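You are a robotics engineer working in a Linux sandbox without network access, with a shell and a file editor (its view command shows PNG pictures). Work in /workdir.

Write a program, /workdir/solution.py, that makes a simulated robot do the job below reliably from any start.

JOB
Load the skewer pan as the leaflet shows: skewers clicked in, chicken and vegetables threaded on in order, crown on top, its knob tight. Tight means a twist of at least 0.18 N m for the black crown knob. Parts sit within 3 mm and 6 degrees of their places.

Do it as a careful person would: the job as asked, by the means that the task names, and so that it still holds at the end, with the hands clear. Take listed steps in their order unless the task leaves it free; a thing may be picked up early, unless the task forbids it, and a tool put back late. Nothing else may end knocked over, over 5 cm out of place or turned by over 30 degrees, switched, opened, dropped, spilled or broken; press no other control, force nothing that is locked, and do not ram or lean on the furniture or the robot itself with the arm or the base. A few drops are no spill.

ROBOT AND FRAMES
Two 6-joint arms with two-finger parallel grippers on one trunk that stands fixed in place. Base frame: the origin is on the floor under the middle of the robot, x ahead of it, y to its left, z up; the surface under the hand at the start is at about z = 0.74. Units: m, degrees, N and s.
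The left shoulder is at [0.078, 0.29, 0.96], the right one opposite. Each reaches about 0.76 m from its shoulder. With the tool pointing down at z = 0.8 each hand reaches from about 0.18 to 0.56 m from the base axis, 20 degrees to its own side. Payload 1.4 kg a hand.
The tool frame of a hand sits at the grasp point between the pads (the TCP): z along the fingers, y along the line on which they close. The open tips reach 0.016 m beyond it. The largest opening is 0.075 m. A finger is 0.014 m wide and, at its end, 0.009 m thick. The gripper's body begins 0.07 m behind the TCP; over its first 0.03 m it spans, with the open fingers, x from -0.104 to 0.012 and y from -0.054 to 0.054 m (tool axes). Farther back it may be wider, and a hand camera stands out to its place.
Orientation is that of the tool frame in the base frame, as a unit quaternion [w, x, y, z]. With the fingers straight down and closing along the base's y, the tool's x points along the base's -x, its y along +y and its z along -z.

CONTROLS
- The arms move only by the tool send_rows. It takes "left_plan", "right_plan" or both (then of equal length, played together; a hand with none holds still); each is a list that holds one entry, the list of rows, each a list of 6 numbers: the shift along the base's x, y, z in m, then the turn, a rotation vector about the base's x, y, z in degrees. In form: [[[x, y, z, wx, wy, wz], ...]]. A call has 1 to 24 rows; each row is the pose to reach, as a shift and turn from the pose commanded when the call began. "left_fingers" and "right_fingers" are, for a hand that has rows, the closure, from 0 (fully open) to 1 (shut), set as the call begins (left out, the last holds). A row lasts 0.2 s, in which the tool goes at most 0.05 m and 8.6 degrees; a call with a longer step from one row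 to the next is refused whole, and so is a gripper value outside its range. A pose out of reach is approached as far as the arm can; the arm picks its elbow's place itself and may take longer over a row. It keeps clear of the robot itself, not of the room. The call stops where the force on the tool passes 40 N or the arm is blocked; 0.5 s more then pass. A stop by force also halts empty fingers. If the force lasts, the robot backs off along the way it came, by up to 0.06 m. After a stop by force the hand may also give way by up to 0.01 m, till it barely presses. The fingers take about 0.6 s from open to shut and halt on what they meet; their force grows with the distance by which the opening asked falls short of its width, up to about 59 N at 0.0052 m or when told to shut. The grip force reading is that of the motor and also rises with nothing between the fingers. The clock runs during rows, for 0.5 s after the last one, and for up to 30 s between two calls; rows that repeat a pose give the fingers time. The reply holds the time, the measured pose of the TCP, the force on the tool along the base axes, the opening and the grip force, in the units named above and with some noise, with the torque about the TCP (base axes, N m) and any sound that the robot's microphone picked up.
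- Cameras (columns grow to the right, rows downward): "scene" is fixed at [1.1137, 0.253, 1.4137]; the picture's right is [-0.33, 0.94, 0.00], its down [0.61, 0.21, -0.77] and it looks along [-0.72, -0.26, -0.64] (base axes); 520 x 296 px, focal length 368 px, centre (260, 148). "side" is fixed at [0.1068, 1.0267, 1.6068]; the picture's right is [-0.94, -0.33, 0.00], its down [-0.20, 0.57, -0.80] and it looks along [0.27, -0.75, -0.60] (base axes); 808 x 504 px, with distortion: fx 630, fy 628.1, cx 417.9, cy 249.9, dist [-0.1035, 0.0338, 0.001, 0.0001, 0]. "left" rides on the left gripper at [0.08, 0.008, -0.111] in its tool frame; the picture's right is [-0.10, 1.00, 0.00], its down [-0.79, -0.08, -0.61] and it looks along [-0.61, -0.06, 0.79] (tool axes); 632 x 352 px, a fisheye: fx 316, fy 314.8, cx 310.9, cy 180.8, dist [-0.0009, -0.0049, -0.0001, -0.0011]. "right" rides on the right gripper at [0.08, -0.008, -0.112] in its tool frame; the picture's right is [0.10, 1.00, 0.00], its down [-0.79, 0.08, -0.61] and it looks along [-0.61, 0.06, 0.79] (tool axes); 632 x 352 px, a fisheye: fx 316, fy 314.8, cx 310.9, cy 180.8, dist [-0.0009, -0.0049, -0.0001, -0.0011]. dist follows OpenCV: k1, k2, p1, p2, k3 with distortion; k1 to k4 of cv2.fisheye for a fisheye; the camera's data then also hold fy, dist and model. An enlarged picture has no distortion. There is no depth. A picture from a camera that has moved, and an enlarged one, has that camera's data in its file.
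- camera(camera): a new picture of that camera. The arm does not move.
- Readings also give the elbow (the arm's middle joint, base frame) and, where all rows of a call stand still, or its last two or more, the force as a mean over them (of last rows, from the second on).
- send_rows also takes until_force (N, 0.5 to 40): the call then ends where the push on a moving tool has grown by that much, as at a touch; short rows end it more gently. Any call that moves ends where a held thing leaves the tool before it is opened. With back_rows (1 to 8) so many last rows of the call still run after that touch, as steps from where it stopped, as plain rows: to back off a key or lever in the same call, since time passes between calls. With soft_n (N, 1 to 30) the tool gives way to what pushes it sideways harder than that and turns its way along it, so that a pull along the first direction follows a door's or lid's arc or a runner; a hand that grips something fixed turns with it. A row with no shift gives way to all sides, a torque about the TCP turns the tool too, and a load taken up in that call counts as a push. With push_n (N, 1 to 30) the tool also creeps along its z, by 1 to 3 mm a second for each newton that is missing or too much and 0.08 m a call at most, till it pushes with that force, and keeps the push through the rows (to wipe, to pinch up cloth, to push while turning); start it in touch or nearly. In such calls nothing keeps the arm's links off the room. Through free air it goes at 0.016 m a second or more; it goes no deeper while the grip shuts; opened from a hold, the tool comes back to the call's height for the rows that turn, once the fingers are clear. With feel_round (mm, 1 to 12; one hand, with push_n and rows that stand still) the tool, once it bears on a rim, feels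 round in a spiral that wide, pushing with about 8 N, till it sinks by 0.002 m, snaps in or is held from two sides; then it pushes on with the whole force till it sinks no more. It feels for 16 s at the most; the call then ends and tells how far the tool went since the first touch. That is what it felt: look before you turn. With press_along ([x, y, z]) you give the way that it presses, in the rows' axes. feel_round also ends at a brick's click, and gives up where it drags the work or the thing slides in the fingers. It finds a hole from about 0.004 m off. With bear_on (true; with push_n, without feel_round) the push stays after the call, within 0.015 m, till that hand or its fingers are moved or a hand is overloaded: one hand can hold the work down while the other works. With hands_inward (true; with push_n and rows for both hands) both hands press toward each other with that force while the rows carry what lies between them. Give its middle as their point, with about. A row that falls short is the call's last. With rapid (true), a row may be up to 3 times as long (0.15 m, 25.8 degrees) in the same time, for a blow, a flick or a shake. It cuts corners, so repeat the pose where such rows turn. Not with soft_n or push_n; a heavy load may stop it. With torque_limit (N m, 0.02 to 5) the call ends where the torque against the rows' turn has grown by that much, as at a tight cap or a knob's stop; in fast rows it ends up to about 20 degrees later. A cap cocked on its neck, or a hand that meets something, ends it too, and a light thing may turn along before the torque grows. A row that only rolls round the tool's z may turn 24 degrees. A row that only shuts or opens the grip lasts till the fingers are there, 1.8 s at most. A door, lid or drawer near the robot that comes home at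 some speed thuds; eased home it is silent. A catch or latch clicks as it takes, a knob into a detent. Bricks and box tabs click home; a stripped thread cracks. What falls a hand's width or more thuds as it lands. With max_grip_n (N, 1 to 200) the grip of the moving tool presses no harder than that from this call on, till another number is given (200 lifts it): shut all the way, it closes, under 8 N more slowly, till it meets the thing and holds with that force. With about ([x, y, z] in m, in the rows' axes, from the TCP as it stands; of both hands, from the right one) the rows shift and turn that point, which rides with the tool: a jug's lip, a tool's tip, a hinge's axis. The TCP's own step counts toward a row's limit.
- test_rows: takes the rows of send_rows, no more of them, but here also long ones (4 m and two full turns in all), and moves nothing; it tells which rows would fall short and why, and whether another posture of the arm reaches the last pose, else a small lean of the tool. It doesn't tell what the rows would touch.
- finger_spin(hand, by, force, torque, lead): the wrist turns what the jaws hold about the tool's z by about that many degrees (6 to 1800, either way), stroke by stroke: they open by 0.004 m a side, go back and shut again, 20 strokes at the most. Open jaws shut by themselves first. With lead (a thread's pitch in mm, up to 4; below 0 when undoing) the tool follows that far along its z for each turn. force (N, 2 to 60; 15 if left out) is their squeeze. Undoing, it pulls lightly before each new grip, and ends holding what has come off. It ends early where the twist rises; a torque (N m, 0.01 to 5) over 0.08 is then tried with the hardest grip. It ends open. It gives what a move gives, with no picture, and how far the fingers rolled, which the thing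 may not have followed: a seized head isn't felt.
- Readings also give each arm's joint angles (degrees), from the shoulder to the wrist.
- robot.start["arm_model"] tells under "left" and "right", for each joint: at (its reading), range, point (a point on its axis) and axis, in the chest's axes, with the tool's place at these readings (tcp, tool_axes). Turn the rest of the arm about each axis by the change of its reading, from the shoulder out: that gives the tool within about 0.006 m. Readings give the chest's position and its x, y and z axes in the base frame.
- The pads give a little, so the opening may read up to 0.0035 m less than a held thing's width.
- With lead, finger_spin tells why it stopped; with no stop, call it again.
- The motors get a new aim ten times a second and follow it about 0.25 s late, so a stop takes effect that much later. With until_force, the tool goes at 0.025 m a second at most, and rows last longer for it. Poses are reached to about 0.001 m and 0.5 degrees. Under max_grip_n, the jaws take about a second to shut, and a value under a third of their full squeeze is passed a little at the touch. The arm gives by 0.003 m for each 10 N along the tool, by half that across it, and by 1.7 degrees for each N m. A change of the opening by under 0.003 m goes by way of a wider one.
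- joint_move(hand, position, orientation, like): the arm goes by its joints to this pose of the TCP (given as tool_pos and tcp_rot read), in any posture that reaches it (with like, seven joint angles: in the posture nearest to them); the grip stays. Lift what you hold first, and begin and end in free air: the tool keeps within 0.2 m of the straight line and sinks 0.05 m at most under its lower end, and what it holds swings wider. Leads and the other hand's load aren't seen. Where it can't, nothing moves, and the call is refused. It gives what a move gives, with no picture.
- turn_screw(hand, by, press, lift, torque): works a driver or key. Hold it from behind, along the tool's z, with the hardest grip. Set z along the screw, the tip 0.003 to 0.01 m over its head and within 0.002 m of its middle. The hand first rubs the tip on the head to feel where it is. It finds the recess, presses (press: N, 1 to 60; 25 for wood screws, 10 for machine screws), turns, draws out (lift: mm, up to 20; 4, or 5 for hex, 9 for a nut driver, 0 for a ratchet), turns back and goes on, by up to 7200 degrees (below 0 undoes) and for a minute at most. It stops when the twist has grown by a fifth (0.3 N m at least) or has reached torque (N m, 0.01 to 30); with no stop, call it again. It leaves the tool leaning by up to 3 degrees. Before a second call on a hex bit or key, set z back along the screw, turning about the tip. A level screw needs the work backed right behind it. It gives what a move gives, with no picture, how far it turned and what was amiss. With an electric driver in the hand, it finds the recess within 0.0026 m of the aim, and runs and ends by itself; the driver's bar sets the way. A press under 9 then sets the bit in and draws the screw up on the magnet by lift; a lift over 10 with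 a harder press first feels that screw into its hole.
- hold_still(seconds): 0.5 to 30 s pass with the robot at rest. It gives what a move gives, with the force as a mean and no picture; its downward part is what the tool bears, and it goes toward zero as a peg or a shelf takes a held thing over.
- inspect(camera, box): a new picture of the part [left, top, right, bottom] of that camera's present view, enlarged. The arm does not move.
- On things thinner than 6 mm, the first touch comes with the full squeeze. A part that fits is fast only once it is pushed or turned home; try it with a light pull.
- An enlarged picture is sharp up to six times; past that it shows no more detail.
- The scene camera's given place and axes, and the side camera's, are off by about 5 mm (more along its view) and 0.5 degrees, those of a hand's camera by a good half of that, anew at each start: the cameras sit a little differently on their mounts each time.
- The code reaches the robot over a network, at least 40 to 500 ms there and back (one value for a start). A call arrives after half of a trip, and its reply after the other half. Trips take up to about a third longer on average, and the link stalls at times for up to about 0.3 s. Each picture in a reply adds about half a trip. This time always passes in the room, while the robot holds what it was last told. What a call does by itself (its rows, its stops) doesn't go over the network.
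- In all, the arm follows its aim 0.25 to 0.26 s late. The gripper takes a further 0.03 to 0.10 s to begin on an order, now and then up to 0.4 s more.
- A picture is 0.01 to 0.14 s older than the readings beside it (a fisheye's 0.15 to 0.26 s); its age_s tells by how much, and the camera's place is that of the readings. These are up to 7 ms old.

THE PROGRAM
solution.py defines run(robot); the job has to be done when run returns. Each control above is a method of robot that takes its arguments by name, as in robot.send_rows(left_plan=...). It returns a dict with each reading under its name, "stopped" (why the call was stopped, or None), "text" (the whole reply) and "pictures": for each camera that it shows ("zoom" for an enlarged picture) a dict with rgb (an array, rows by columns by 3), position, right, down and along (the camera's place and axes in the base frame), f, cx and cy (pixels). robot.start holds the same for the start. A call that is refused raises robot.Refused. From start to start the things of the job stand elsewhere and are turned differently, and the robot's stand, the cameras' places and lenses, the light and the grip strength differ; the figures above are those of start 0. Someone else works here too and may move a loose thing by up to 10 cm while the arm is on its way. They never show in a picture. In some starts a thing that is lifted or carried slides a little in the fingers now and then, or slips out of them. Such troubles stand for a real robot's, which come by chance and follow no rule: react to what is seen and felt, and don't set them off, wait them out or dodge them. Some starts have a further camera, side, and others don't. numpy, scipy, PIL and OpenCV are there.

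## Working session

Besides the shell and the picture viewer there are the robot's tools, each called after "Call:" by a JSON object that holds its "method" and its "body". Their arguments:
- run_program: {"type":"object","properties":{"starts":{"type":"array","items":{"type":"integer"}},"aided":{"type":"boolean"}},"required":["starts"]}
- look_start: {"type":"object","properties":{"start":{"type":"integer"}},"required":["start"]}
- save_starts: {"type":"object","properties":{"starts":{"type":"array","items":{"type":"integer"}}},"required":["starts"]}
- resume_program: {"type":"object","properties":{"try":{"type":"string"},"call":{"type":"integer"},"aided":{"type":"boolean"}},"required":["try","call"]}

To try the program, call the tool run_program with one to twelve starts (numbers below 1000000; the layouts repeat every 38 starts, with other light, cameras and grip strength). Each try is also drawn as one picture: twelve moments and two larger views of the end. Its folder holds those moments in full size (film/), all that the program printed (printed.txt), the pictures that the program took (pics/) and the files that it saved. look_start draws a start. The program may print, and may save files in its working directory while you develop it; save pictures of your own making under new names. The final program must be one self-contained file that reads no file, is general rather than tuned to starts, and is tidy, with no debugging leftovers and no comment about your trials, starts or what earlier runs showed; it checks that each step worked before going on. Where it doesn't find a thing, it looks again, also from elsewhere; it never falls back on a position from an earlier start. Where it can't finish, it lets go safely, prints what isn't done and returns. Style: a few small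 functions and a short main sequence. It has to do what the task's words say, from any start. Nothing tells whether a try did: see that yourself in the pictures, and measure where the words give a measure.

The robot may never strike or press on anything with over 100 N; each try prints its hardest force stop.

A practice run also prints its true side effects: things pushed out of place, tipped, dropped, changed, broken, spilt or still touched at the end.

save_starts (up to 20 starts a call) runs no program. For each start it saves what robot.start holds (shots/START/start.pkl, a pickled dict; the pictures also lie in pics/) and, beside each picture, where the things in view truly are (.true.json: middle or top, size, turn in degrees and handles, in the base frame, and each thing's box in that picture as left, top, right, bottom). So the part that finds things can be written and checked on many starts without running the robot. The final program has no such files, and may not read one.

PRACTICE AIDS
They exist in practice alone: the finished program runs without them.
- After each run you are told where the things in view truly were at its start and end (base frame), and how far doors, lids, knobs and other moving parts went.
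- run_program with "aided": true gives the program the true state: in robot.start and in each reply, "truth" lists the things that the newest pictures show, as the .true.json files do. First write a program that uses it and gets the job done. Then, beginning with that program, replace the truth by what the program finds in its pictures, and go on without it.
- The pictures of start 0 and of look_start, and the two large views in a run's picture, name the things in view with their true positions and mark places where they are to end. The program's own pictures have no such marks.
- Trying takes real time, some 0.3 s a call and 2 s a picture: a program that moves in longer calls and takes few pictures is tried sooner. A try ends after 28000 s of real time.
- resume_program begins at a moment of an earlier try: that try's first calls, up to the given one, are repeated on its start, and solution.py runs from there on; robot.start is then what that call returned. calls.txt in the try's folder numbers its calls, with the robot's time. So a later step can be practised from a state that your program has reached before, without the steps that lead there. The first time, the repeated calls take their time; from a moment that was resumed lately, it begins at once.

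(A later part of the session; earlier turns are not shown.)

View /workdir/pics/scenes0.png

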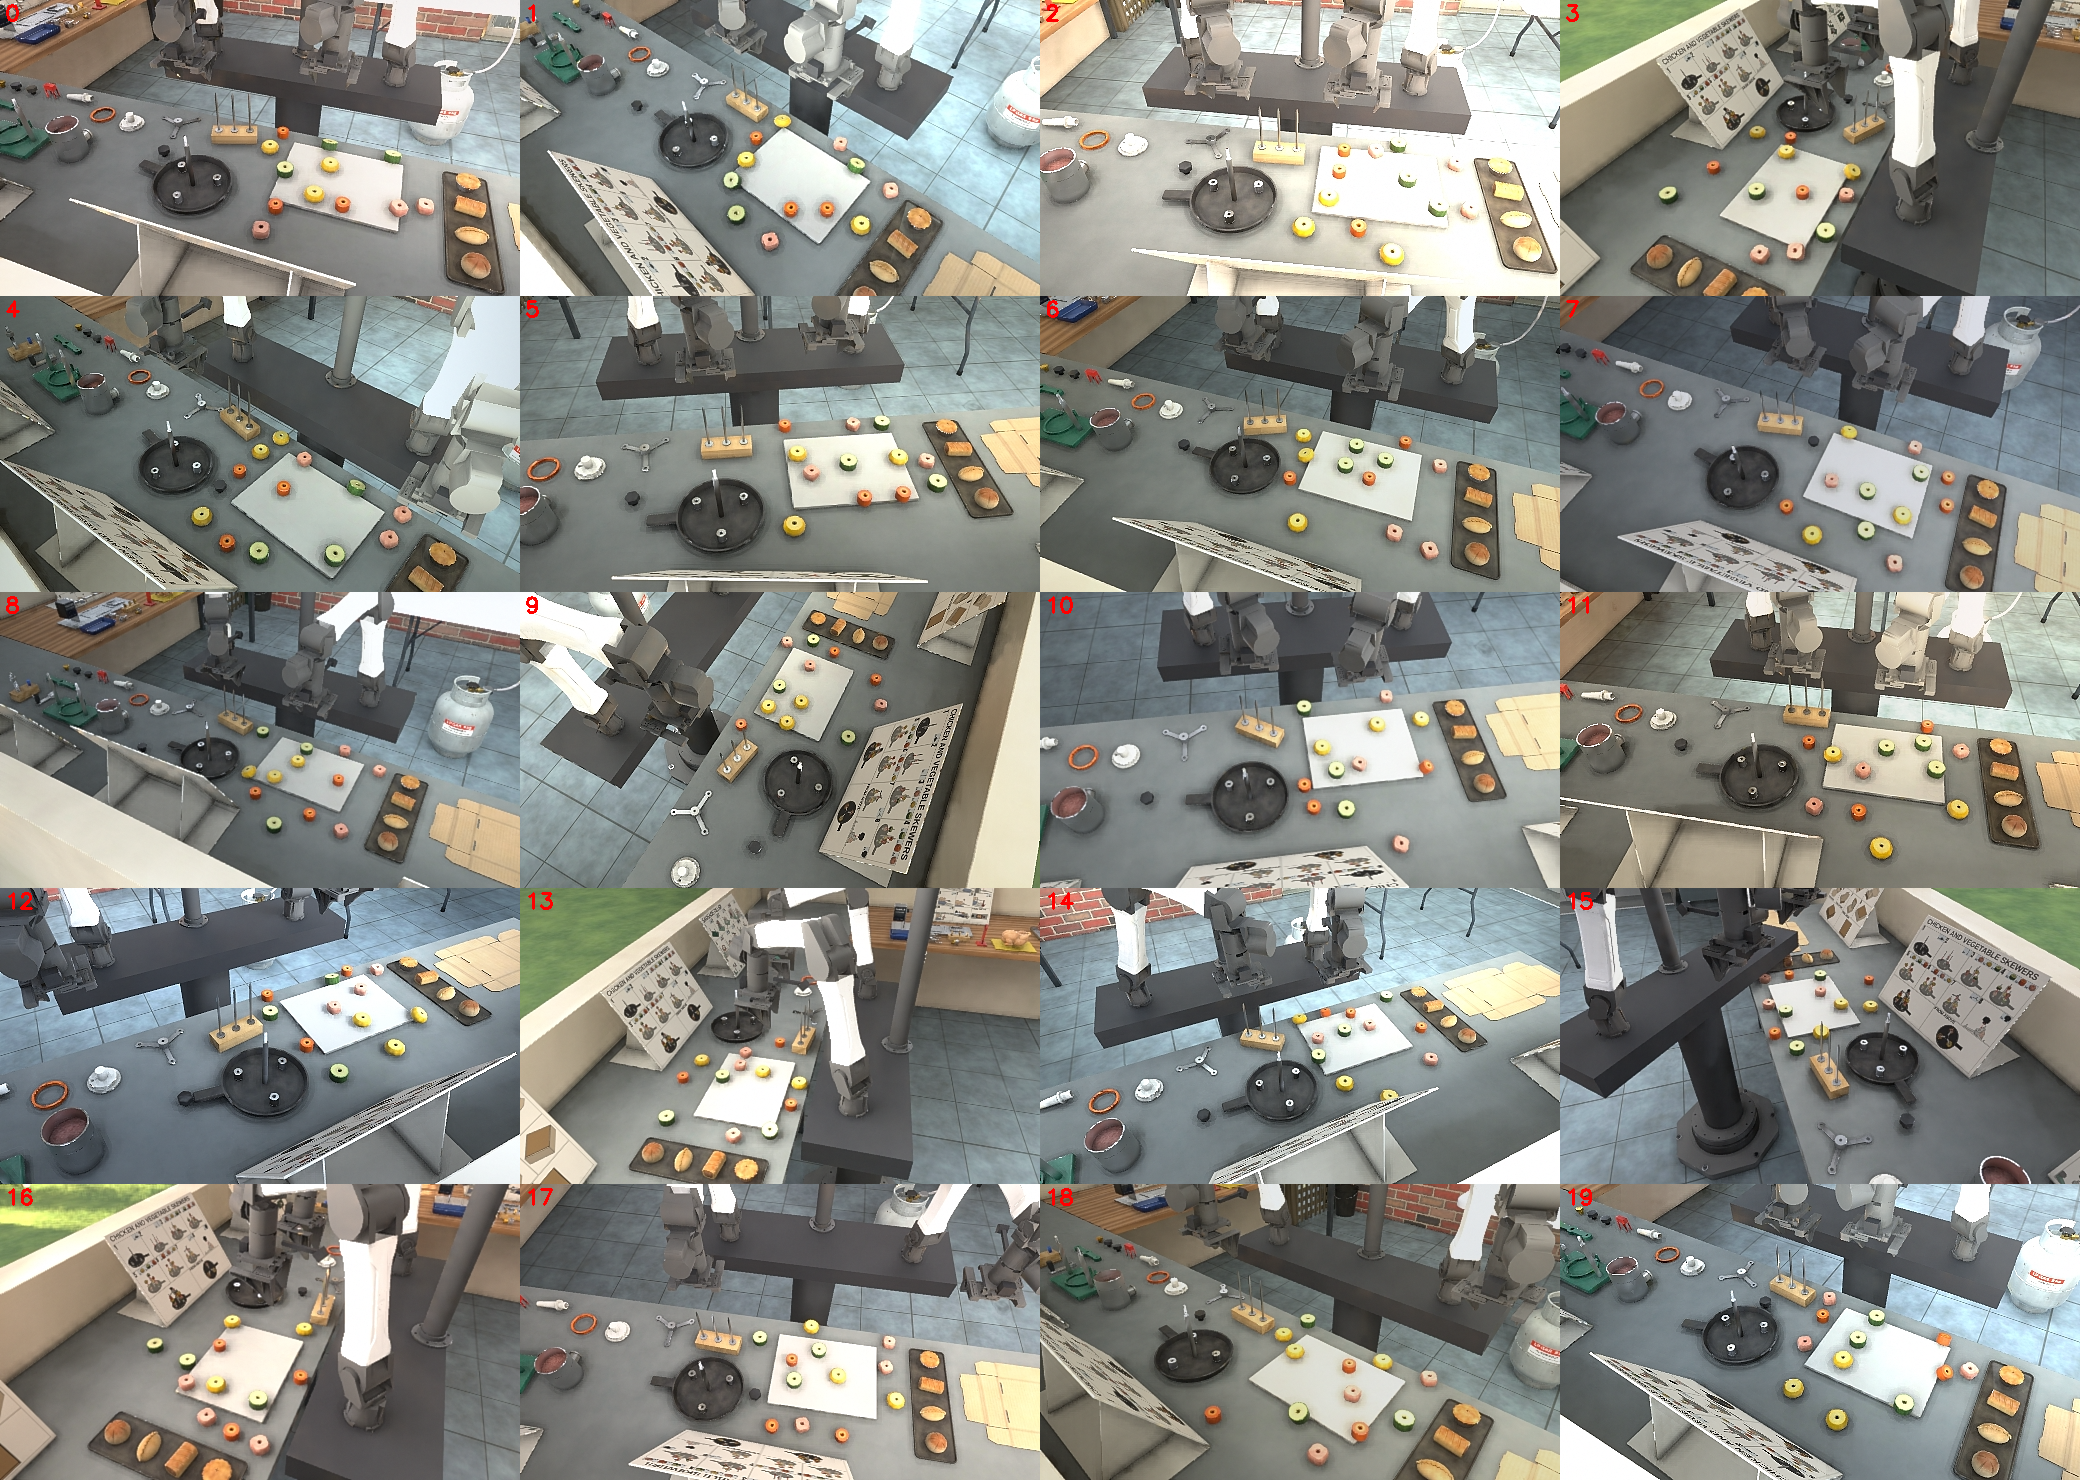

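View /workdir/pics/scenes20.png

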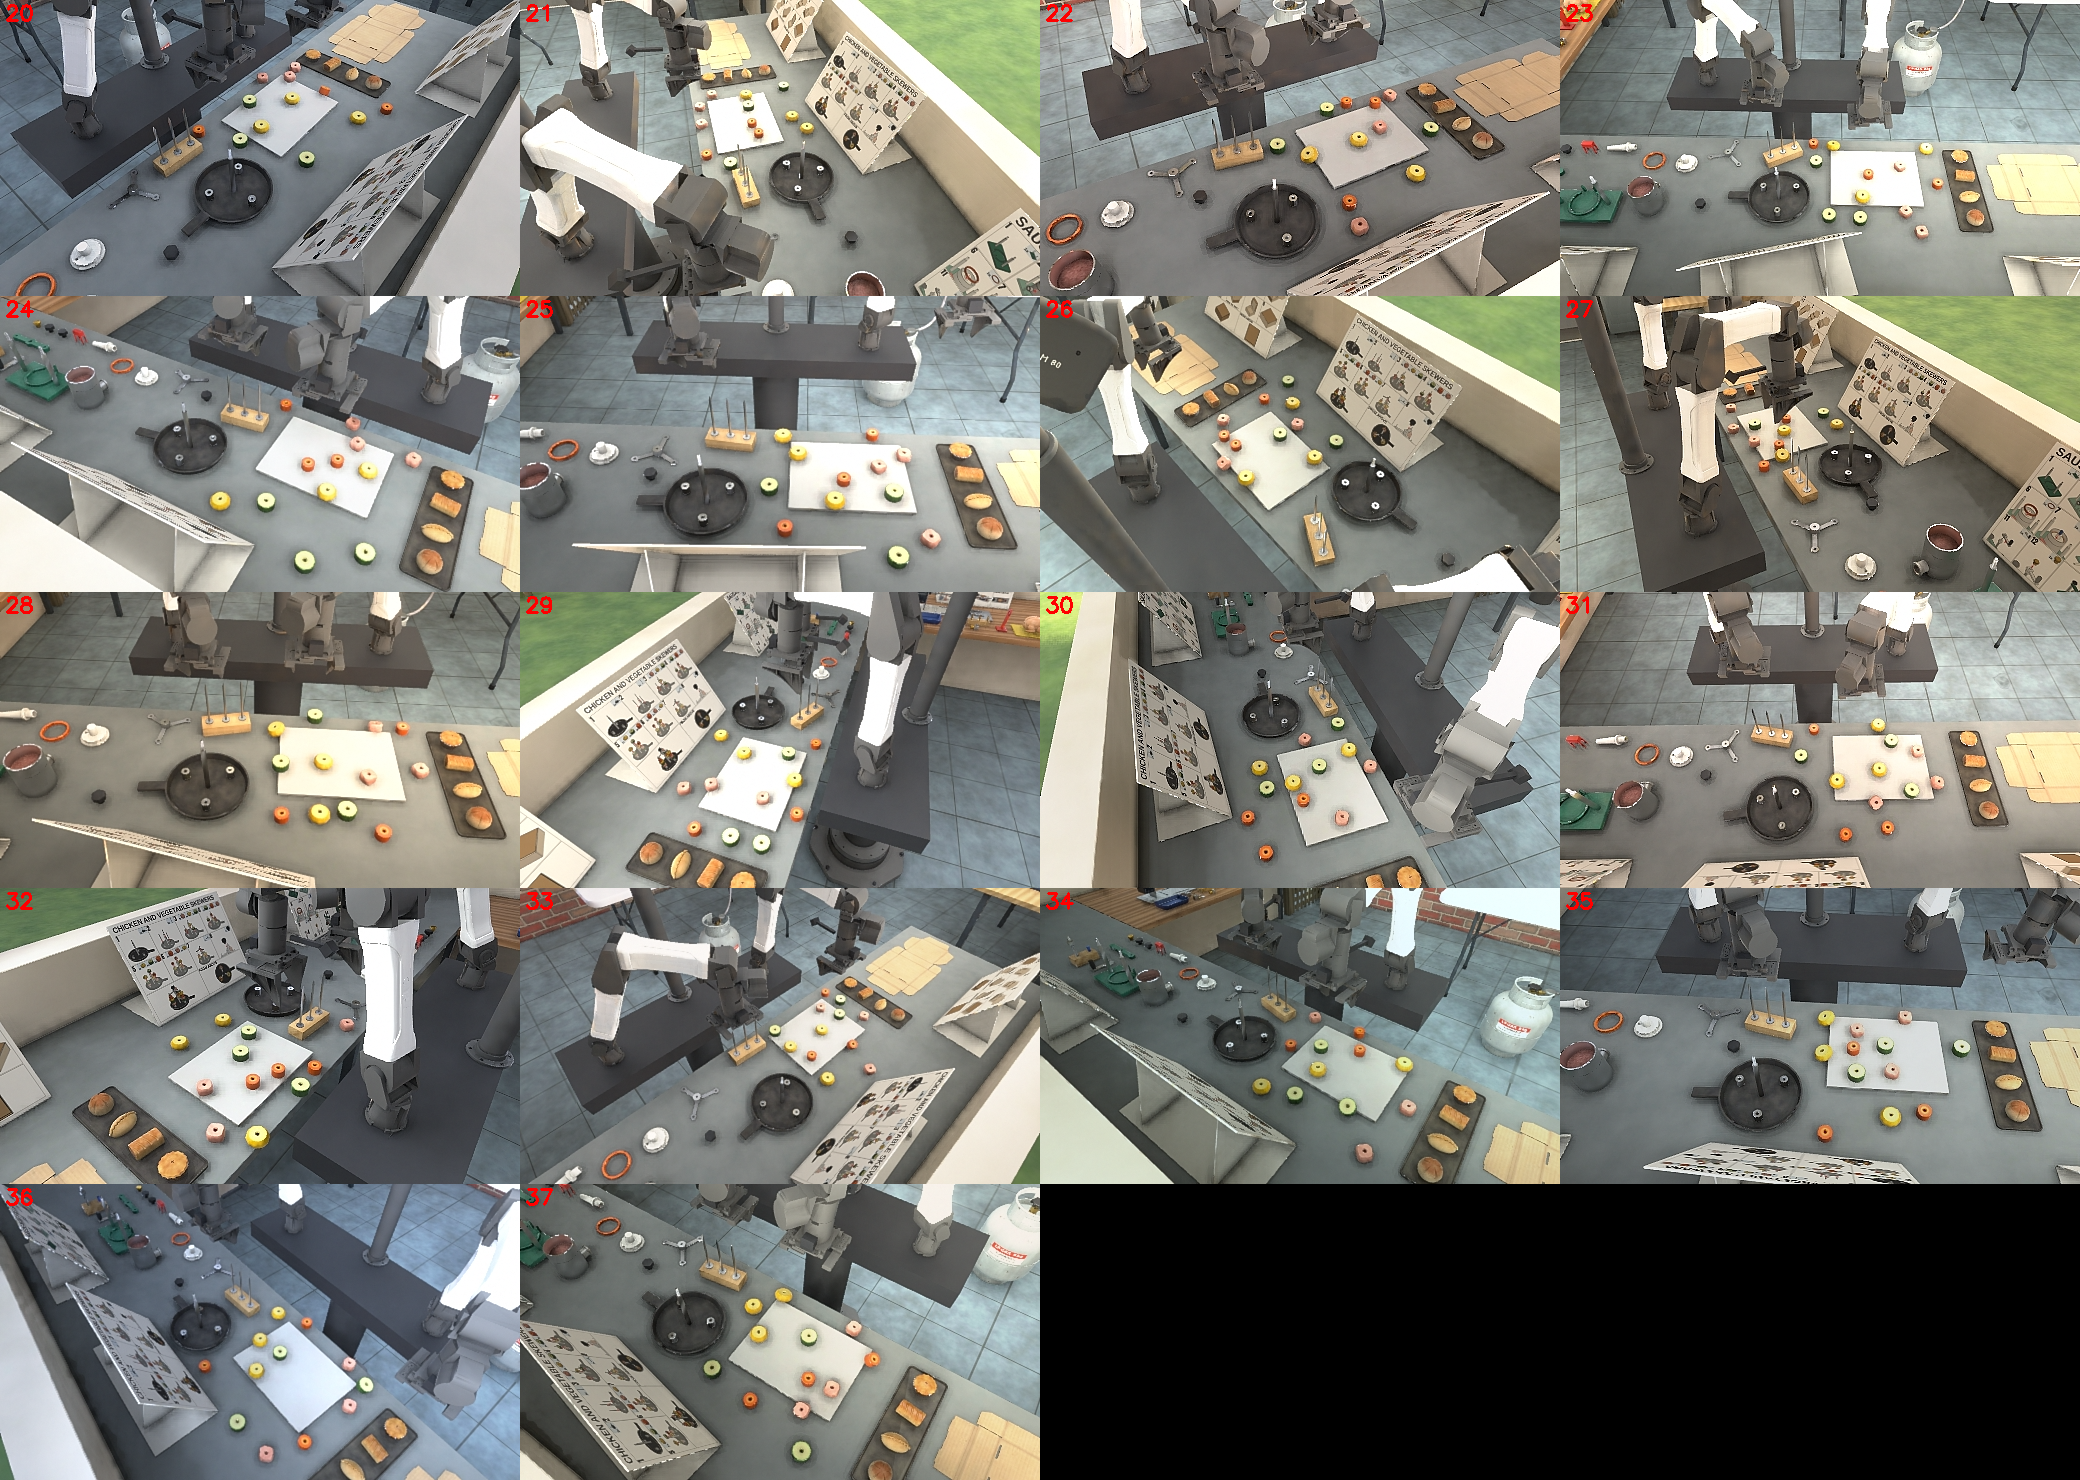

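```bash
cd /workdir; cat > solution.py <<'E'
def run(robot):
    print(robot.start.keys())
    print(robot.start.get('arm_model'))
    print(robot.start.get('truth'))
    r=robot.inspect(camera='side', box=[160,90,350,320]); print(r['text'])
    print({k:(v if k!='rgb' else v.shape) for k,v in r['pictures']['zoom'].items()})
    r=robot.inspect(camera='side', box=[220,100,340,200])
    r=robot.inspect(camera='side', box=[180,160,300,260])
    r=robot.inspect(camera='side', box=[240,140,350,240])
    r=robot.inspect(camera='side', box=[230,220,320,300])
    r=robot.inspect(camera='side', box=[350,150,460,250])
    r=robot.inspect(camera='scene', box=[150,85,270,150])
    r=robot.inspect(camera='scene', box=[130,130,240,220])
E
python3 - <<'E'
import json,glob,numpy as np
for i in range(38):
    T={}
    for f in glob.glob(f'/workdir/shots/{i}/pics/*.true.json'):
        for t in json.load(open(f))['things']:
            T[(t['name'],tuple(t['centre']))]=t
    print(i,[(k[0][:12],k[1][:2],t['yaw']) for k,t in sorted(T.items()) if 'round' not in k[0] and 'chick' not in k[0]])
E
```

```text
0 [('skewer pan', (0.551, -0.165), -97.0), ('steel skewer', (0.325, -0.064), -72.0), ('steel skewer', (0.339, -0.107), -72.0), ('three-armed ', (0.347, -0.294), -76.0)]
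1 [('skewer pan', (0.513, -0.083), -90.0), ('steel skewer', (0.316, 0.021), -90.0), ('steel skewer', (0.317, -0.024), -90.0), ('three-armed ', (0.325, -0.221), 170.0)]
2 [('skewer pan', (0.429, -0.15), -84.0), ('steel skewer', (0.257, 0.005), -87.0), ('steel skewer', (0.259, -0.04), -87.0), ('three-armed ', (0.215, -0.227), 65.0)]
3 [('skewer pan', (0.49, -0.093), -96.0), ('steel skewer', (0.286, -0.054), -117.0), ('steel skewer', (0.307, -0.014), -117.0), ('three-armed ', (0.293, -0.217), -80.0)]
4 [('skewer pan', (0.444, -0.214), -97.0), ('steel skewer', (0.215, -0.168), -98.0), ('steel skewer', (0.221, -0.124), -98.0), ('three-armed ', (0.246, -0.32), -91.0)]
5 [('skewer pan', (0.559, -0.137), -89.0), ('steel skewer', (0.347, -0.088), -91.0), ('steel skewer', (0.347, -0.043), -91.0), ('three-armed ', (0.343, -0.302), -83.0)]
6 [('skewer pan', (0.513, -0.233), -90.0), ('steel skewer', (0.33, -0.169), -65.0), ('steel skewer', (0.349, -0.209), -65.0), ('three-armed ', (0.341, -0.413), -98.0)]
7 [('skewer pan', (0.593, -0.192), -98.0), ('steel skewer', (0.382, -0.099), -75.0), ('steel skewer', (0.394, -0.143), -75.0), ('three-armed ', (0.385, -0.346), -90.0)]
8 [('skewer pan', (0.479, -0.127), -87.0), ('steel skewer', (0.273, -0.122), -101.0), ('steel skewer', (0.281, -0.078), -101.0), ('three-armed ', (0.275, -0.317), -8.0)]
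9 [('skewer pan', (0.589, -0.215), -84.0), ('steel skewer', (0.398, -0.203), -101.0), ('steel skewer', (0.406, -0.159), -101.0), ('three-armed ', (0.367, -0.375), -4.0)]
10 [('skewer pan', (0.541, -0.233), -93.0), ('steel skewer', (0.345, -0.162), -121.0), ('steel skewer', (0.368, -0.123), -121.0), ('three-armed ', (0.354, -0.376), -88.0)]
11 [('skewer pan', (0.484, -0.231), -88.0), ('steel skewer', (0.248, -0.122), -89.0), ('steel skewer', (0.248, -0.077), -89.0), ('three-armed ', (0.275, -0.368), -94.0)]
12 [('skewer pan', (0.547, -0.09), -98.0), ('steel skewer', (0.374, -0.006), -82.0), ('steel skewer', (0.38, -0.051), -82.0), ('three-armed ', (0.343, -0.228), -89.0)]
13 [('skewer pan', (0.499, -0.177), -105.0), ('steel skewer', (0.254, -0.111), -95.0), ('steel skewer', (0.258, -0.067), -95.0), ('three-armed ', (0.26, -0.295), 25.0)]
14 [('skewer pan', (0.479, -0.029), -91.0), ('steel skewer', (0.281, 0.016), -126.0), ('steel skewer', (0.307, 0.052), -126.0), ('three-armed ', (0.271, -0.176), 58.0)]
15 [('skewer pan', (0.679, 0.0), -45.0), ('steel skewer', (0.521, -0.077), -39.0), ('steel skewer', (0.557, -0.105), -39.0), ('three-armed ', (0.676, -0.257), -52.0)]
16 [('skewer pan', (0.503, -0.204), -77.0), ('steel skewer', (0.247, -0.108), -85.0), ('steel skewer', (0.251, -0.153), -85.0), ('three-armed ', (0.275, -0.346), -93.0)]
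17 [('skewer pan', (0.574, -0.285), -89.0), ('steel skewer', (0.422, -0.261), -93.0), ('steel skewer', (0.425, -0.216), -93.0), ('three-armed ', (0.401, -0.421), -88.0)]
18 [('skewer pan', (0.558, -0.188), -96.0), ('steel skewer', (0.352, -0.151), -92.0), ('steel skewer', (0.354, -0.106), -92.0), ('three-armed ', (0.296, -0.317), 23.0)]
19 [('skewer pan', (0.543, -0.161), -74.0), ('steel skewer', (0.325, -0.1), -96.0), ('steel skewer', (0.33, -0.055), -96.0), ('three-armed ', (0.316, -0.282), 101.0)]
20 [('skewer pan', (0.413, -0.183), -90.0), ('steel skewer', (0.223, -0.164), -93.0), ('steel skewer', (0.225, -0.12), -93.0), ('three-armed ', (0.214, -0.327), 173.0)]
21 [('skewer pan', (0.645, -0.19), -88.0), ('steel skewer', (0.466, -0.108), -86.0), ('steel skewer', (0.469, -0.153), -86.0), ('three-armed ', (0.445, -0.355), 159.0)]
22 [('skewer pan', (0.562, -0.136), -93.0), ('steel skewer', (0.331, -0.115), -98.0), ('steel skewer', (0.337, -0.071), -98.0), ('three-armed ', (0.333, -0.286), -92.0)]
23 [('skewer pan', (0.513, -0.033), -90.0), ('steel skewer', (0.315, 0.037), -62.0), ('steel skewer', (0.337, -0.002), -62.0), ('three-armed ', (0.315, -0.192), 73.0)]
24 [('skewer pan', (0.462, -0.258), -79.0), ('steel skewer', (0.285, -0.108), -82.0), ('steel skewer', (0.291, -0.152), -82.0), ('three-armed ', (0.238, -0.412), -86.0)]
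25 [('skewer pan', (0.63, -0.162), -87.0), ('steel skewer', (0.415, -0.1), -97.0), ('steel skewer', (0.42, -0.055), -97.0), ('three-armed ', (0.448, -0.291), 85.0)]
26 [('skewer pan', (0.539, -0.066), -87.0), ('steel skewer', (0.332, -0.049), -120.0), ('steel skewer', (0.354, -0.01), -120.0), ('three-armed ', (0.342, -0.235), -79.0)]
27 [('skewer pan', (0.543, -0.173), -95.0), ('steel skewer', (0.361, -0.117), -87.0), ('steel skewer', (0.364, -0.162), -87.0), ('three-armed ', (0.345, -0.331), -85.0)]
28 [('skewer pan', (0.533, -0.185), -83.0), ('steel skewer', (0.305, -0.091), -77.0), ('steel skewer', (0.315, -0.135), -77.0), ('three-armed ', (0.336, -0.306), -95.0)]
29 [('skewer pan', (0.491, -0.021), -88.0), ('steel skewer', (0.306, -0.017), -115.0), ('steel skewer', (0.325, 0.024), -115.0), ('three-armed ', (0.277, -0.178), -89.0)]
30 [('skewer pan', (0.463, -0.133), -90.0), ('steel skewer', (0.269, -0.069), -84.0), ('steel skewer', (0.273, -0.114), -84.0), ('three-armed ', (0.264, -0.274), 162.0)]
31 [('skewer pan', (0.614, -0.133), -80.0), ('steel skewer', (0.361, -0.138), -102.0), ('steel skewer', (0.371, -0.094), -102.0), ('three-armed ', (0.39, -0.307), -176.0)]
32 [('skewer pan', (0.552, -0.064), -80.0), ('steel skewer', (0.383, 0.019), -95.0), ('steel skewer', (0.387, 0.064), -95.0), ('three-armed ', (0.34, -0.162), -90.0)]
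33 [('skewer pan', (0.493, -0.008), -87.0), ('steel skewer', (0.26, 0.068), -93.0), ('steel skewer', (0.262, 0.113), -93.0), ('three-armed ', (0.283, -0.173), 105.0)]
34 [('skewer pan', (0.463, -0.033), -90.0), ('steel skewer', (0.284, -0.013), -102.0), ('steel skewer', (0.294, 0.031), -102.0), ('three-armed ', (0.297, -0.205), -87.0)]
35 [('skewer pan', (0.523, -0.123), -87.0), ('steel skewer', (0.307, -0.097), -103.0), ('steel skewer', (0.317, -0.053), -103.0), ('three-armed ', (0.291, -0.259), -95.0)]
36 [('skewer pan', (0.55, -0.23), -90.0), ('steel skewer', (0.377, -0.156), -86.0), ('steel skewer', (0.38, -0.201), -86.0), ('three-armed ', (0.365, -0.398), -92.0)]
37 [('skewer pan', (0.559, -0.172), -90.0), ('steel skewer', (0.372, -0.117), -82.0), ('steel skewer', (0.378, -0.161), -82.0), ('three-armed ', (0.341, -0.336), 71.0)]
```

Call:
{"method": "run_program", "body": {"starts": [0], "aided": true}}

```text
start 0: the program ran to its end; ended at 4 s after 8 calls; force stops 0; side effects: none; picture: runs/003_start0/film.png
truly, at the start (base frame, m): skewer pan middle [0.551, -0.165, 0.821], turned -97.0 degrees; squash round middle [0.5, 0.166, 0.761], turned -84.0 degrees; chicken chunk middle [0.444, 0.419, 0.751], turned -33.0 degrees; courgette round middle [0.292, 0.334, 0.757], turned 111.0 degrees; carrot round middle [0.559, 0.088, 0.751], turned -105.0 degrees; courgette round middle [0.441, 0.076, 0.761], turned 95.0 degrees; chicken chunk middle [0.634, 0.079, 0.751], turned 67.0 degrees; courgette round middle [0.299, 0.163, 0.758], turned 1.0 degrees; squash round middle [0.385, 0.182, 0.761], turned -118.0 degrees; carrot round middle [0.511, 0.236, 0.761], turned -61.0 degrees; chicken chunk middle [0.479, 0.359, 0.761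], turned -90.0 degrees; carrot round middle [0.28, 0.022, 0.751], turned 40.0 degrees; squash round middle [0.355, 0.007, 0.751], turned -80.0 degrees; three-armed crown middle [0.347, -0.294, 0.749], turned -76.0 degrees; steel skewer middle [0.325, -0.064, 0.823], turned -72.0 degrees; steel skewer middle [0.339, -0.107, 0.823], turned -72.0 degrees
truly, at the end (base frame, m): skewer pan middle [0.551, -0.165, 0.821], turned -97.0 degrees; squash round middle [0.5, 0.166, 0.761], turned -84.0 degrees; chicken chunk middle [0.444, 0.419, 0.751], turned -33.0 degrees; courgette round middle [0.292, 0.334, 0.757], turned 111.0 degrees; carrot round middle [0.559, 0.088, 0.751], turned -105.0 degrees; courgette round middle [0.441, 0.076, 0.761], turned 95.0 degrees; chicken chunk middle [0.634, 0.079, 0.751], turned 67.0 degrees; courgette round middle [0.299, 0.163, 0.758], turned 1.0 degrees; squash round middle [0.385, 0.182, 0.761], turned -118.0 degrees; carrot round middle [0.511, 0.236, 0.761], turned -61.0 degrees; chicken chunk middle [0.479, 0.359, 0.761], turned -90.0 degrees; carrot round middle [0.28, 0.022, 0.751], turned 40.0 degrees; squash round middle [0.355, 0.007, 0.751], turned -80.0 degrees; three-armed crown middle [0.347, -0.294, 0.749], turned -76.0 degrees; steel skewer middle [0.325, -0.064, 0.823], turned -72.0 degrees; steel skewer middle [0.339, -0.107, 0.823], turned -72.0 degrees
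_top_z': [0.74, 0.903]}, {'name': 'squash round', 'centre': [0.5, 0.166, 0.761], 'size': [0.048, 0.05, 0.022], 'yaw': -84.0, 'tilt': 0, 'foot_top_z': [0.75, 0.772]}, {'name': 'chicken chunk', 'centre': [0.444, 0.419, 0.751], 'size': [0.038, 0.04, 0.022], 'yaw': -33.0, 'tilt': 0, 'foot_top_z': [0.74, 0.762]}, {'name': 'courgette round', 'centre': [0.292, 0.334, 0.757], 'size': [0.042, 0.044, 0.022], 'yaw': 111.0, 'tilt': 17, 'foot_top_z': [0.738, 0.776]}, {'name': 'carrot round', 'centre': [0.559, 0.088, 0.751], 'size': [0.032, 0.034, 0.022], 'yaw': -105.0, 'tilt': 0, 'foot_top_z': [0.74, 0.762]}, {'name': 'courgette round', 'centre': [0.441, 0.076, 0.761], 'size': [0.042, 0.044, 0.022], 'yaw': 95.0, 'tilt': 0, 'foot_top_z': [0.75, 0.772]}, {'name': 'chicken chunk', 'centre': [0.634, 0.079, 0.751], 'size': [0.038, 0.04, 0.022], 'yaw': 67.0, 'tilt': 0, 'foot_top_z': [0.74, 0.762]}, {'name': 'courgette round', 'centre': [0.299, 0.163, 0.758], 'size': [0.042, 0.044, 0.022], 'yaw': 1.0, 'tilt': 23, 'foot_top_z': [0.739, 0.776]}, {'name': 'squash round', 'centre': [0.385, 0.182, 0.761], 'size': [0.048, 0.05, 0.022], 'yaw': -118.0, 'tilt': 0, 'foot_top_z': [0.75, 0.772]}, {'name': 'carrot round', 'centre': [0.511, 0.236, 0.761], 'size': [0.032, 0.034, 0.022], 'yaw': -61.0, 'tilt': 0, 'foot_top_z': [0.75, 0.772]}, {'name': 'chicken chunk', 'centre': [0.479, 0.359, 0.761], 'size': [0.038, 0.04, 0.022], 'yaw': -90.0, 'tilt': 0, 'foot_top_z': [0.75, 0.772]}, {'name': 'carrot round', 'centre': [0.28, 0.022, 0.751], 'size': [0.032, 0.034, 0.022], 'yaw': 40.0, 'tilt': 0, 'foot_top_z': [0.74, 0.762]}, {'name': 'squash round', 'centre': [0.355, 0.007, 0.751], 'size': [0.048, 0.05, 0.022], 'yaw': -80.0, 'tilt': 0, 'foot_top_z': [0.74, 0.762]}, {'name': 'three-armed crown', 'centre': [0.347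, -0.294, 0.749], 'size': [0.126, 0.111, 0.018], 'yaw': -76.0, 'tilt': 0, 'foot_top_z': [0.74, 0.758]}, {'name': 'steel skewer', 'centre': [0.325, -0.064, 0.823], 'size': [0.021, 0.021, 0.147], 'yaw': -72.0, 'tilt': 0, 'foot_top_z': [0.75, 0.897]}, {'name': 'steel skewer', 'centre': [0.339, -0.107, 0.823], 'size': [0.021, 0.021, 0.147], 'yaw': -72.0, 'tilt': 0, 'foot_top_z': [0.75, 0.897]}]
2.15 times; it has an f, cx and cy of its own
{'position': array([0.1068, 1.0267, 1.6068]), 'right': array([-0.9425, -0.3343,  0.    ]), 'down': array([-0.2022,  0.5701, -0.7963]), 'along': array([ 0.2662, -0.7505, -0.6049]), 'f': 1352.8, 'cx': 760.6, 'cy': 353.0, 'age_s': 0.103, 'rgb': (507, 808, 3)}
```

```bash
cd /workdir; ls -R runs/003_start0; cat runs/003_start0/calls.txt; head -c 4000 runs/003_start0/printed.txt
```

```text
runs/003_start0:
calls.txt
film
film.png
pics
printed.txt
solution.py

runs/003_start0/film:
00_0s.png
01_0s.png
02_0s.png
03_0s.png
04_0s.png
05_0s.png
06_4s.png
07_4s.png
08_4s.png
09_4s.png
10_4s.png
11_4s.png

runs/003_start0/pics:
000_left.json
000_left.png
000_right.json
000_right.png
000_scene.json
000_scene.png
000_side.json
000_side.png
001_zoom.json
001_zoom.png
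002_zoom.json
002_zoom.png
003_zoom.json
003_zoom.png
004_zoom.json
004_zoom.png
005_zoom.json
005_zoom.png
006_zoom.json
006_zoom.png
007_zoom.json
007_zoom.png
008_zoom.json
008_zoom.png
1 0.2 s inspect
2 0.8 s inspect
3 1.4 s inspect
4 2.0 s inspect
5 2.5 s inspect
6 3.1 s inspect
7 3.6 s inspect
8 4.1 s inspect
dict_keys(['stopped', 'text', 'clock', 'left_tool_pos', 'left_tcp_rot', 'left_wrist_force', 'left_torque', 'left_finger_gap', 'left_finger_force', 'left_joint angles', 'left_elbow', 'right_tool_pos', 'right_tcp_rot', 'right_wrist_force', 'right_torque', 'right_finger_gap', 'right_finger_force', 'right_joint angles', 'right_elbow', 'chest position', 'chest axes', 'truth', 'pictures', 'arm_model'])
{'left': {'at': [28.68, 11.0, 0.0, 96.87, 70.93, 90.81, 27.97], 'range': [[-148.0, 173.0], [-88.0, 118.0], [0.0, 0.0], [2.0, 175.0], [-88.0, 88.0], [2.0, 178.0], [-118.0, 118.0]], 'point': [[0.06, 0.3, -0.0409], [0.0775, 0.2904, 0.0], [0.0775, 0.2904, 0.0], [0.1217, 0.2662, 0.2592], [0.3424, 0.1455, 0.2411], [0.3785, 0.1258, 0.1679], [0.3447, 0.1448, 0.1318]], 'axis': [[0.0, 0.0, -1.0], [0.4799, 0.8773, 0.0], [0.0, 0.0, 0.0], [0.4799, 0.8773, 0.0], [0.4799, 0.8773, 0.0], [0.8771, -0.4798, 0.021], [-0.0252, -0.0023, 0.9997]], 'slides': [False, False, False, False, False, False, False], 'tcp': [0.304, 0.1457, -0.0002], 'tool_axes': [[-0.9996, 0.0122, -0.0251], [0.0121, 0.9999, 0.0026], [0.0252, 0.0023, -0.9997]]}, 'right': {'at': [17.02, 22.98, 0.0, 81.38, 74.91, 89.69, 16.4], 'range': [[-148.0, 173.0], [-88.0, 118.0], [0.0, 0.0], [2.0, 175.0], [-88.0, 88.0], [2.0, 178.0], [-118.0, 118.0]], 'point': [[0.06, -0.3, -0.0409], [0.0791, -0.2941, 0.0], [0.0791, -0.2941, 0.0], [0.1777, -0.2639, 0.243], [0.4189, -0.1901, 0.2404], [0.4575, -0.1783, 0.1669], [0.4202, -0.1895, 0.1311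]], 'axis': [[0.0, 0.0, 1.0], [-0.2927, 0.9562, 0.0], [0.0, 0.0, 0.0], [-0.2927, 0.9562, 0.0], [-0.2927, 0.9562, 0.0], [-0.9561, -0.2927, -0.0128], [0.0107, 0.0089, -0.9999]], 'slides': [False, False, False, False, False, False, False], 'tcp': [0.3776, -0.1889, -0.0003], 'tool_axes': [[-0.9999, -0.0109, -0.0108], [-0.0109, 0.9999, 0.0087], [0.0107, 0.0089, -0.9999]]}}
[{'name': 'skewer pan', 'centre': [0.551, -0.165, 0.821], 'size': [0.263, 0.196, 0.163], 'yaw': -97.0, 'tilt': 0, 'foot_top_z': [0.74, 0.903]}, {'name': 'squash round', 'centre': [0.5, 0.166, 0.761], 'size': [0.048, 0.05, 0.022], 'yaw': -84.0, 'tilt': 0, 'foot_top_z': [0.75, 0.772]}, {'name': 'chicken chunk', 'centre': [0.444, 0.419, 0.751], 'size': [0.038, 0.04, 0.022], 'yaw': -33.0, 'tilt': 0, 'foot_top_z': [0.74, 0.762]}, {'name': 'courgette round', 'centre': [0.292, 0.334, 0.757], 'size': [0.042, 0.044, 0.022], 'yaw': 111.0, 'tilt': 17, 'foot_top_z': [0.738, 0.776]}, {'name': 'carrot round', 'centre': [0.559, 0.088, 0.751], 'size': [0.032, 0.034, 0.022], 'yaw': -105.0, 'tilt': 0, 'foot_top_z': [0.74, 0.762]}, {'name': 'courgette round', 'centre': [0.441, 0.076, 0.761], 'size': [0.042, 0.044, 0.022], 'yaw': 95.0, 'tilt': 0, 'foot_top_z': [0.75, 0.772]}, {'name': 'chicken chunk', 'centre': [0.634, 0.079, 0.751], 'size': [0.038, 0.04, 0.022], 'yaw': 67.0, 'tilt': 0, 'foot_top_z': [0.74, 0.762]}, {'name': 'courgette round', 'centre': [0.299, 0.163, 0.758], 'size': [0.042, 0.044, 0.022], 'yaw': 1.0, 'tilt': 23, 'foot_top_z': [0.739, 0.776]}, {'name': 'squash round', 'centre': [0.385, 0.182, 0.761], 'size': [0.048, 0.05, 0.022], 'yaw': -118.0, 'tilt': 0, 'foot_top_z': [0.75, 0.772]}, {'name': 'carrot round', 'centre': [0.511, 0.236, 0.761], 'size': [0.032, 0.034, 0.022], 'yaw': -61.0, 'tilt': 0, 'foot_top_z':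 [0.75, 0.772]}, {'name': 'chicken chunk', 'centre': [0.479, 0.359, 0.761], 'size': [0.038, 0.04, 0.022], 'yaw': -90.0, 'tilt': 0, 'foot_top_z': [0.75, 0.772]}, {'name': 'carrot round', 'centre': [0.28, 0.022, 0.751], 'size': [0.032, 0.034, 0.022], 'yaw': 40.0, 'tilt': 0, 'foot_top_z': [0.74, 0.762]}, {'name': 'squash round', 'centre': [0.355, 0.007, 0.751], 'size': [0.048, 0.05, 0.022], 'yaw': -80.0, 'tilt': 0, 'foot_top_z': [0.74, 0.762]}, {'name': 'three-armed crown', 'centre': [0.347, -0.294, 0.749], 'size': [0.126, 0.111, 0.018], 'yaw': -76.0, 'tilt': 0, 'foot_top_z': [0.74, 0.758]}, {'name': 'steel skewer', 'centre': [0.325, -0.064, 0.823], 'size': [0.021, 0.021, 0.147], 'yaw': -72.0, 'tilt': 0, '
```

View /workdir/runs/003_start0/film.png

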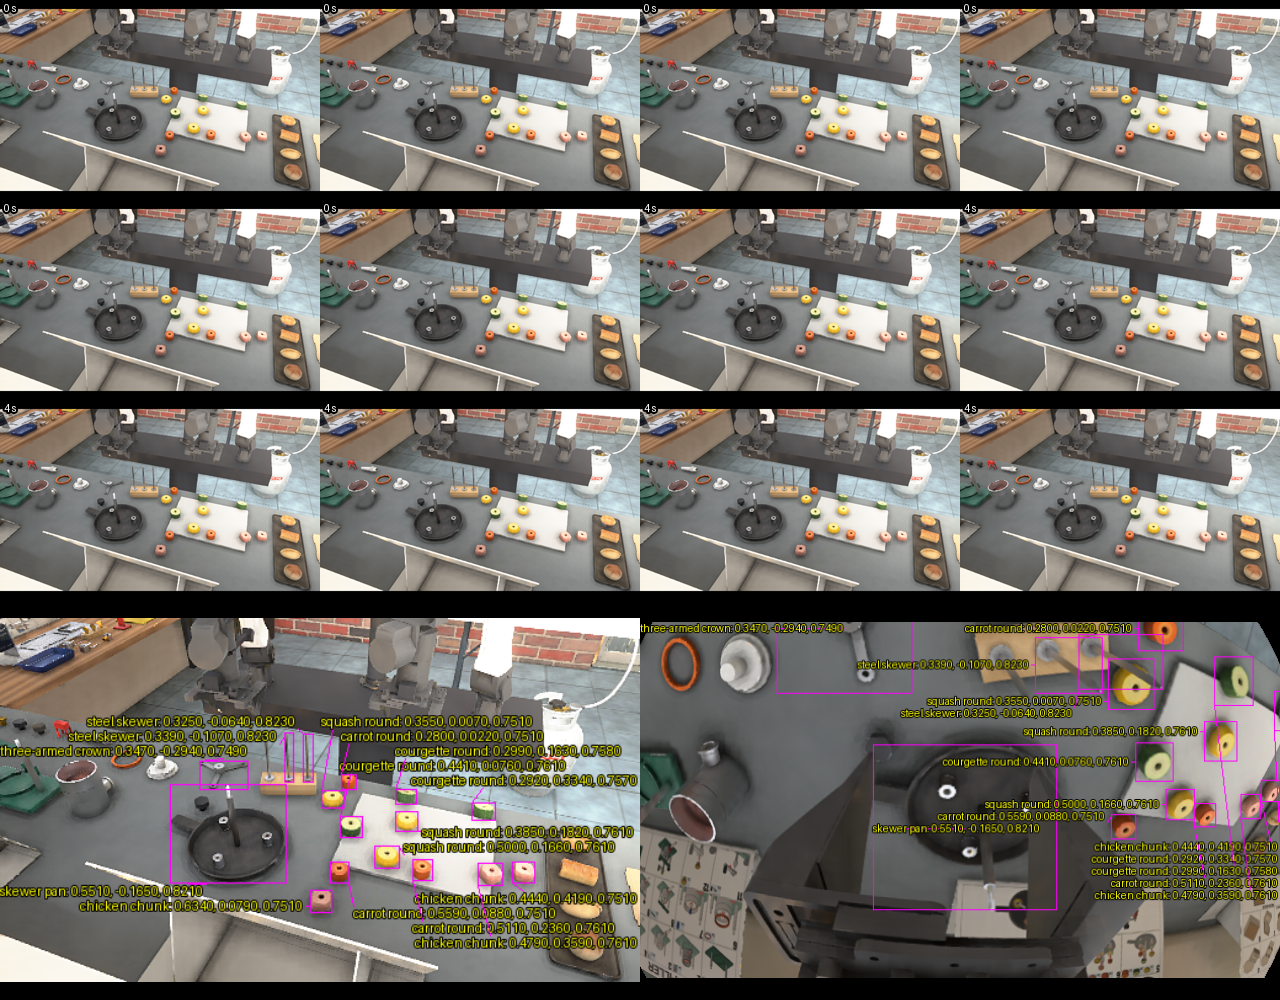

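View /workdir/runs/003_start0/pics/001_zoom.png

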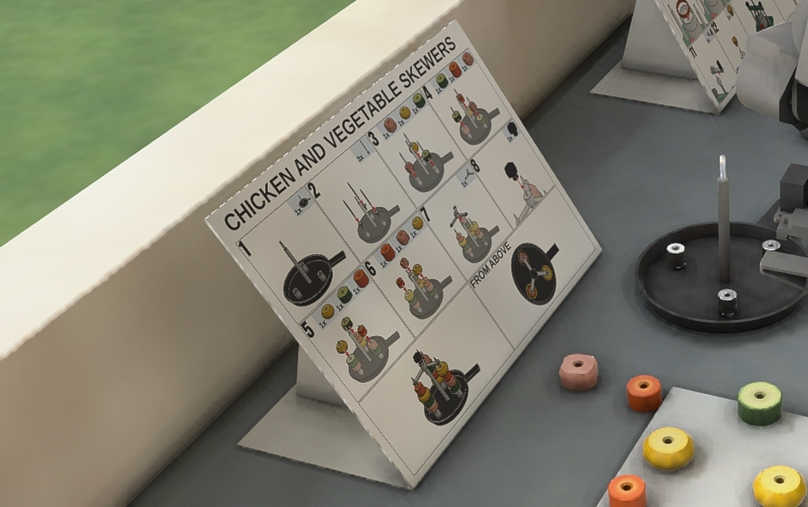

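View /workdir/runs/003_start0/pics/002_zoom.png

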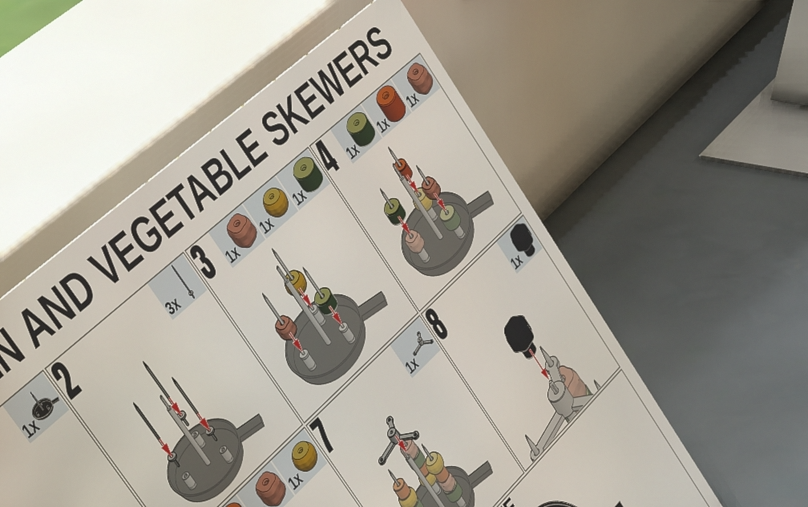

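View /workdir/runs/003_start0/pics/007_zoom.png

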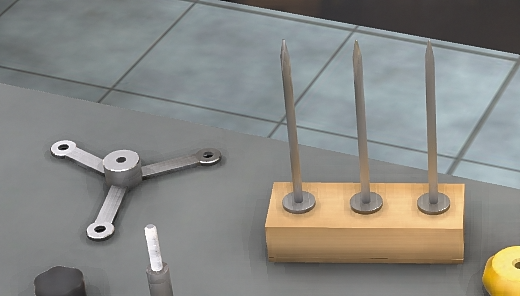

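View /workdir/runs/003_start0/pics/008_zoom.png

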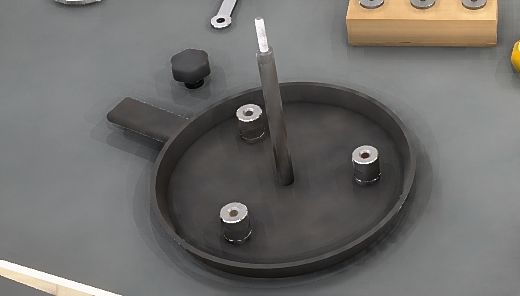

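```bash
cd /workdir; cat > solution.py <<'E'
import numpy as np
from scipy.spatial.transform import Rotation as R
def run(robot):
    s=robot.start
    pan=[t for t in s['truth'] if t['name']=='skewer pan'][0]
    c=np.array(pan['centre'])
    # left hand looks at the leaflet
    rot=R.from_euler('y',-35,degrees=True)*R.from_quat([0,1,0,0])
    q=rot.as_quat()
    p=[c[0]-0.05,c[1]+0.12,1.03]
    try:
        r=robot.joint_move(hand='right',position=[0.3,-0.45,1.0],orientation=[0,0,1,0]); print(r['text'])
        r=robot.joint_move(hand='left',position=p,orientation=[q[3],q[0],q[1],q[2]]); print(r['text'])
    except robot.Refused as e: print(e)
    r=robot.camera(camera='left'); print(r['text'])
    r=robot.inspect(camera='left', box=[170,20,450,230]); print(r['text'])
    r=robot.camera(camera='scene')
E
```

```text
(no output)
```

Call:
{"method": "run_program", "body": {"starts": [0], "aided": true}}

```text
start 0: the program ran to its end; ended at 4 s after 5 calls; force stops 0; side effects: none; picture: runs/004_start0/film.png
truly, at the start (base frame, m): skewer pan middle [0.551, -0.165, 0.821], turned -97.0 degrees; squash round middle [0.5, 0.166, 0.761], turned -84.0 degrees; chicken chunk middle [0.444, 0.419, 0.751], turned -33.0 degrees; courgette round middle [0.292, 0.334, 0.757], turned 111.0 degrees; carrot round middle [0.559, 0.088, 0.751], turned -105.0 degrees; courgette round middle [0.441, 0.076, 0.761], turned 95.0 degrees; chicken chunk middle [0.634, 0.079, 0.751], turned 67.0 degrees; courgette round middle [0.299, 0.163, 0.758], turned 1.0 degrees; squash round middle [0.385, 0.182, 0.761], turned -118.0 degrees; carrot round middle [0.511, 0.236, 0.761], turned -61.0 degrees; chicken chunk middle [0.479, 0.359, 0.761], turned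 -90.0 degrees; carrot round middle [0.28, 0.022, 0.751], turned 40.0 degrees; squash round middle [0.355, 0.007, 0.751], turned -80.0 degrees; three-armed crown middle [0.347, -0.294, 0.749], turned -76.0 degrees; steel skewer middle [0.325, -0.064, 0.823], turned -72.0 degrees; steel skewer middle [0.339, -0.107, 0.823], turned -72.0 degrees
truly, at the end (base frame, m): skewer pan middle [0.551, -0.165, 0.821], turned -97.0 degrees; squash round middle [0.5, 0.166, 0.761], turned -84.0 degrees; chicken chunk middle [0.444, 0.419, 0.751], turned -33.0 degrees; courgette round middle [0.292, 0.334, 0.757], turned 111.0 degrees; carrot round middle [0.559, 0.088, 0.751], turned -105.0 degrees; courgette round middle [0.441, 0.076, 0.761], turned 95.0 degrees; chicken chunk middle [0.634, 0.079, 0.751], turned 67.0 degrees; courgette round middle [0.299, 0.163, 0.758], turned 1.0 degrees; squash round middle [0.385, 0.182, 0.761], turned -118.0 degrees; carrot round middle [0.511, 0.236, 0.761], turned -61.0 degrees; chicken chunk middle [0.479, 0.359, 0.761], turned -90.0 degrees; carrot round middle [0.28, 0.022, 0.751], turned 40.0 degrees; squash round middle [0.355, 0.007, 0.751], turned -80.0 degrees; three-armed crown middle [0.347, -0.294, 0.749], turned -76.0 degrees; steel skewer middle [0.325, -0.064, 0.823], turned -72.0 degrees; steel skewer middle [0.339, -0.107, 0.823], turned -72.0 degrees
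clock: 1.4
left_tool_pos: [0.3039, 0.1464, 0.9582]
left_tcp_rot: [0.013, 0.007, 1.0, 0.001]
left_wrist_force: [0.2, 1.0, 0.1]
left_torque: [-0.01, 0.0, 0.04]
left_finger_gap: 0.0749
left_finger_force: 0.0
left_joint angles: [28.7, 11.0, 0.0, 96.9, 70.9, 90.8, 28.0]
left_elbow: [0.1219, 0.2677, 1.2195]
right_tool_pos: [0.3081, -0.4535, 0.9977]
right_tcp_rot: [0.01, 0.024, 1.0, -0.006]
right_wrist_force: [5.6, -3.0, 2.8]
right_torque: [-0.05, -0.13, -0.07]
right_finger_gap: 0.075
right_finger_force: 0.0
right_joint angles: [-27.8, 11.9, 0.0, 87.1, 79.7, 90.1, -25.0]
right_elbow: [0.1237, -0.3337, 1.2175]
chest position: [0.0024, -0.0007, 0.9588]
chest axes: [[1.0, -0.0001, 0.0], [0.0001, 1.0, 0.0], [0.0, 0.0, 1.0]]
it found no way there; nothing moved
taken
1.90 times; it has an f, cx and cy of its own
```

```bash
cd /workdir; cat > solution.py <<'E'
import numpy as np
def run(robot):
    s=robot.start
    pan=[t for t in s['truth'] if t['name']=='skewer pan'][0]['centre']
    B={(0.552,-0.064):(104,8,240,140),(0.503,-0.204):(104,25,232,145),(0.539,-0.066):(275,40,415,175),(0.679,0.0):(315,25,475,190),(0.491,-0.021):(55,45,210,200)}[tuple(pan[:2])]
    robot.inspect(camera='scene', box=list(B))
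    l,t,r,b=B
    w=(r-l);h=b-t
    for (a,c) in [(0,0.1),(0.4,0.1),(0,0.45),(0.4,0.45)]:
        robot.inspect(camera='scene', box=[int(l+a*w),int(t+c*h),int(l+a*w+0.6*w),int(t+c*h+0.4*h)])
E
```

```text
(no output)
```

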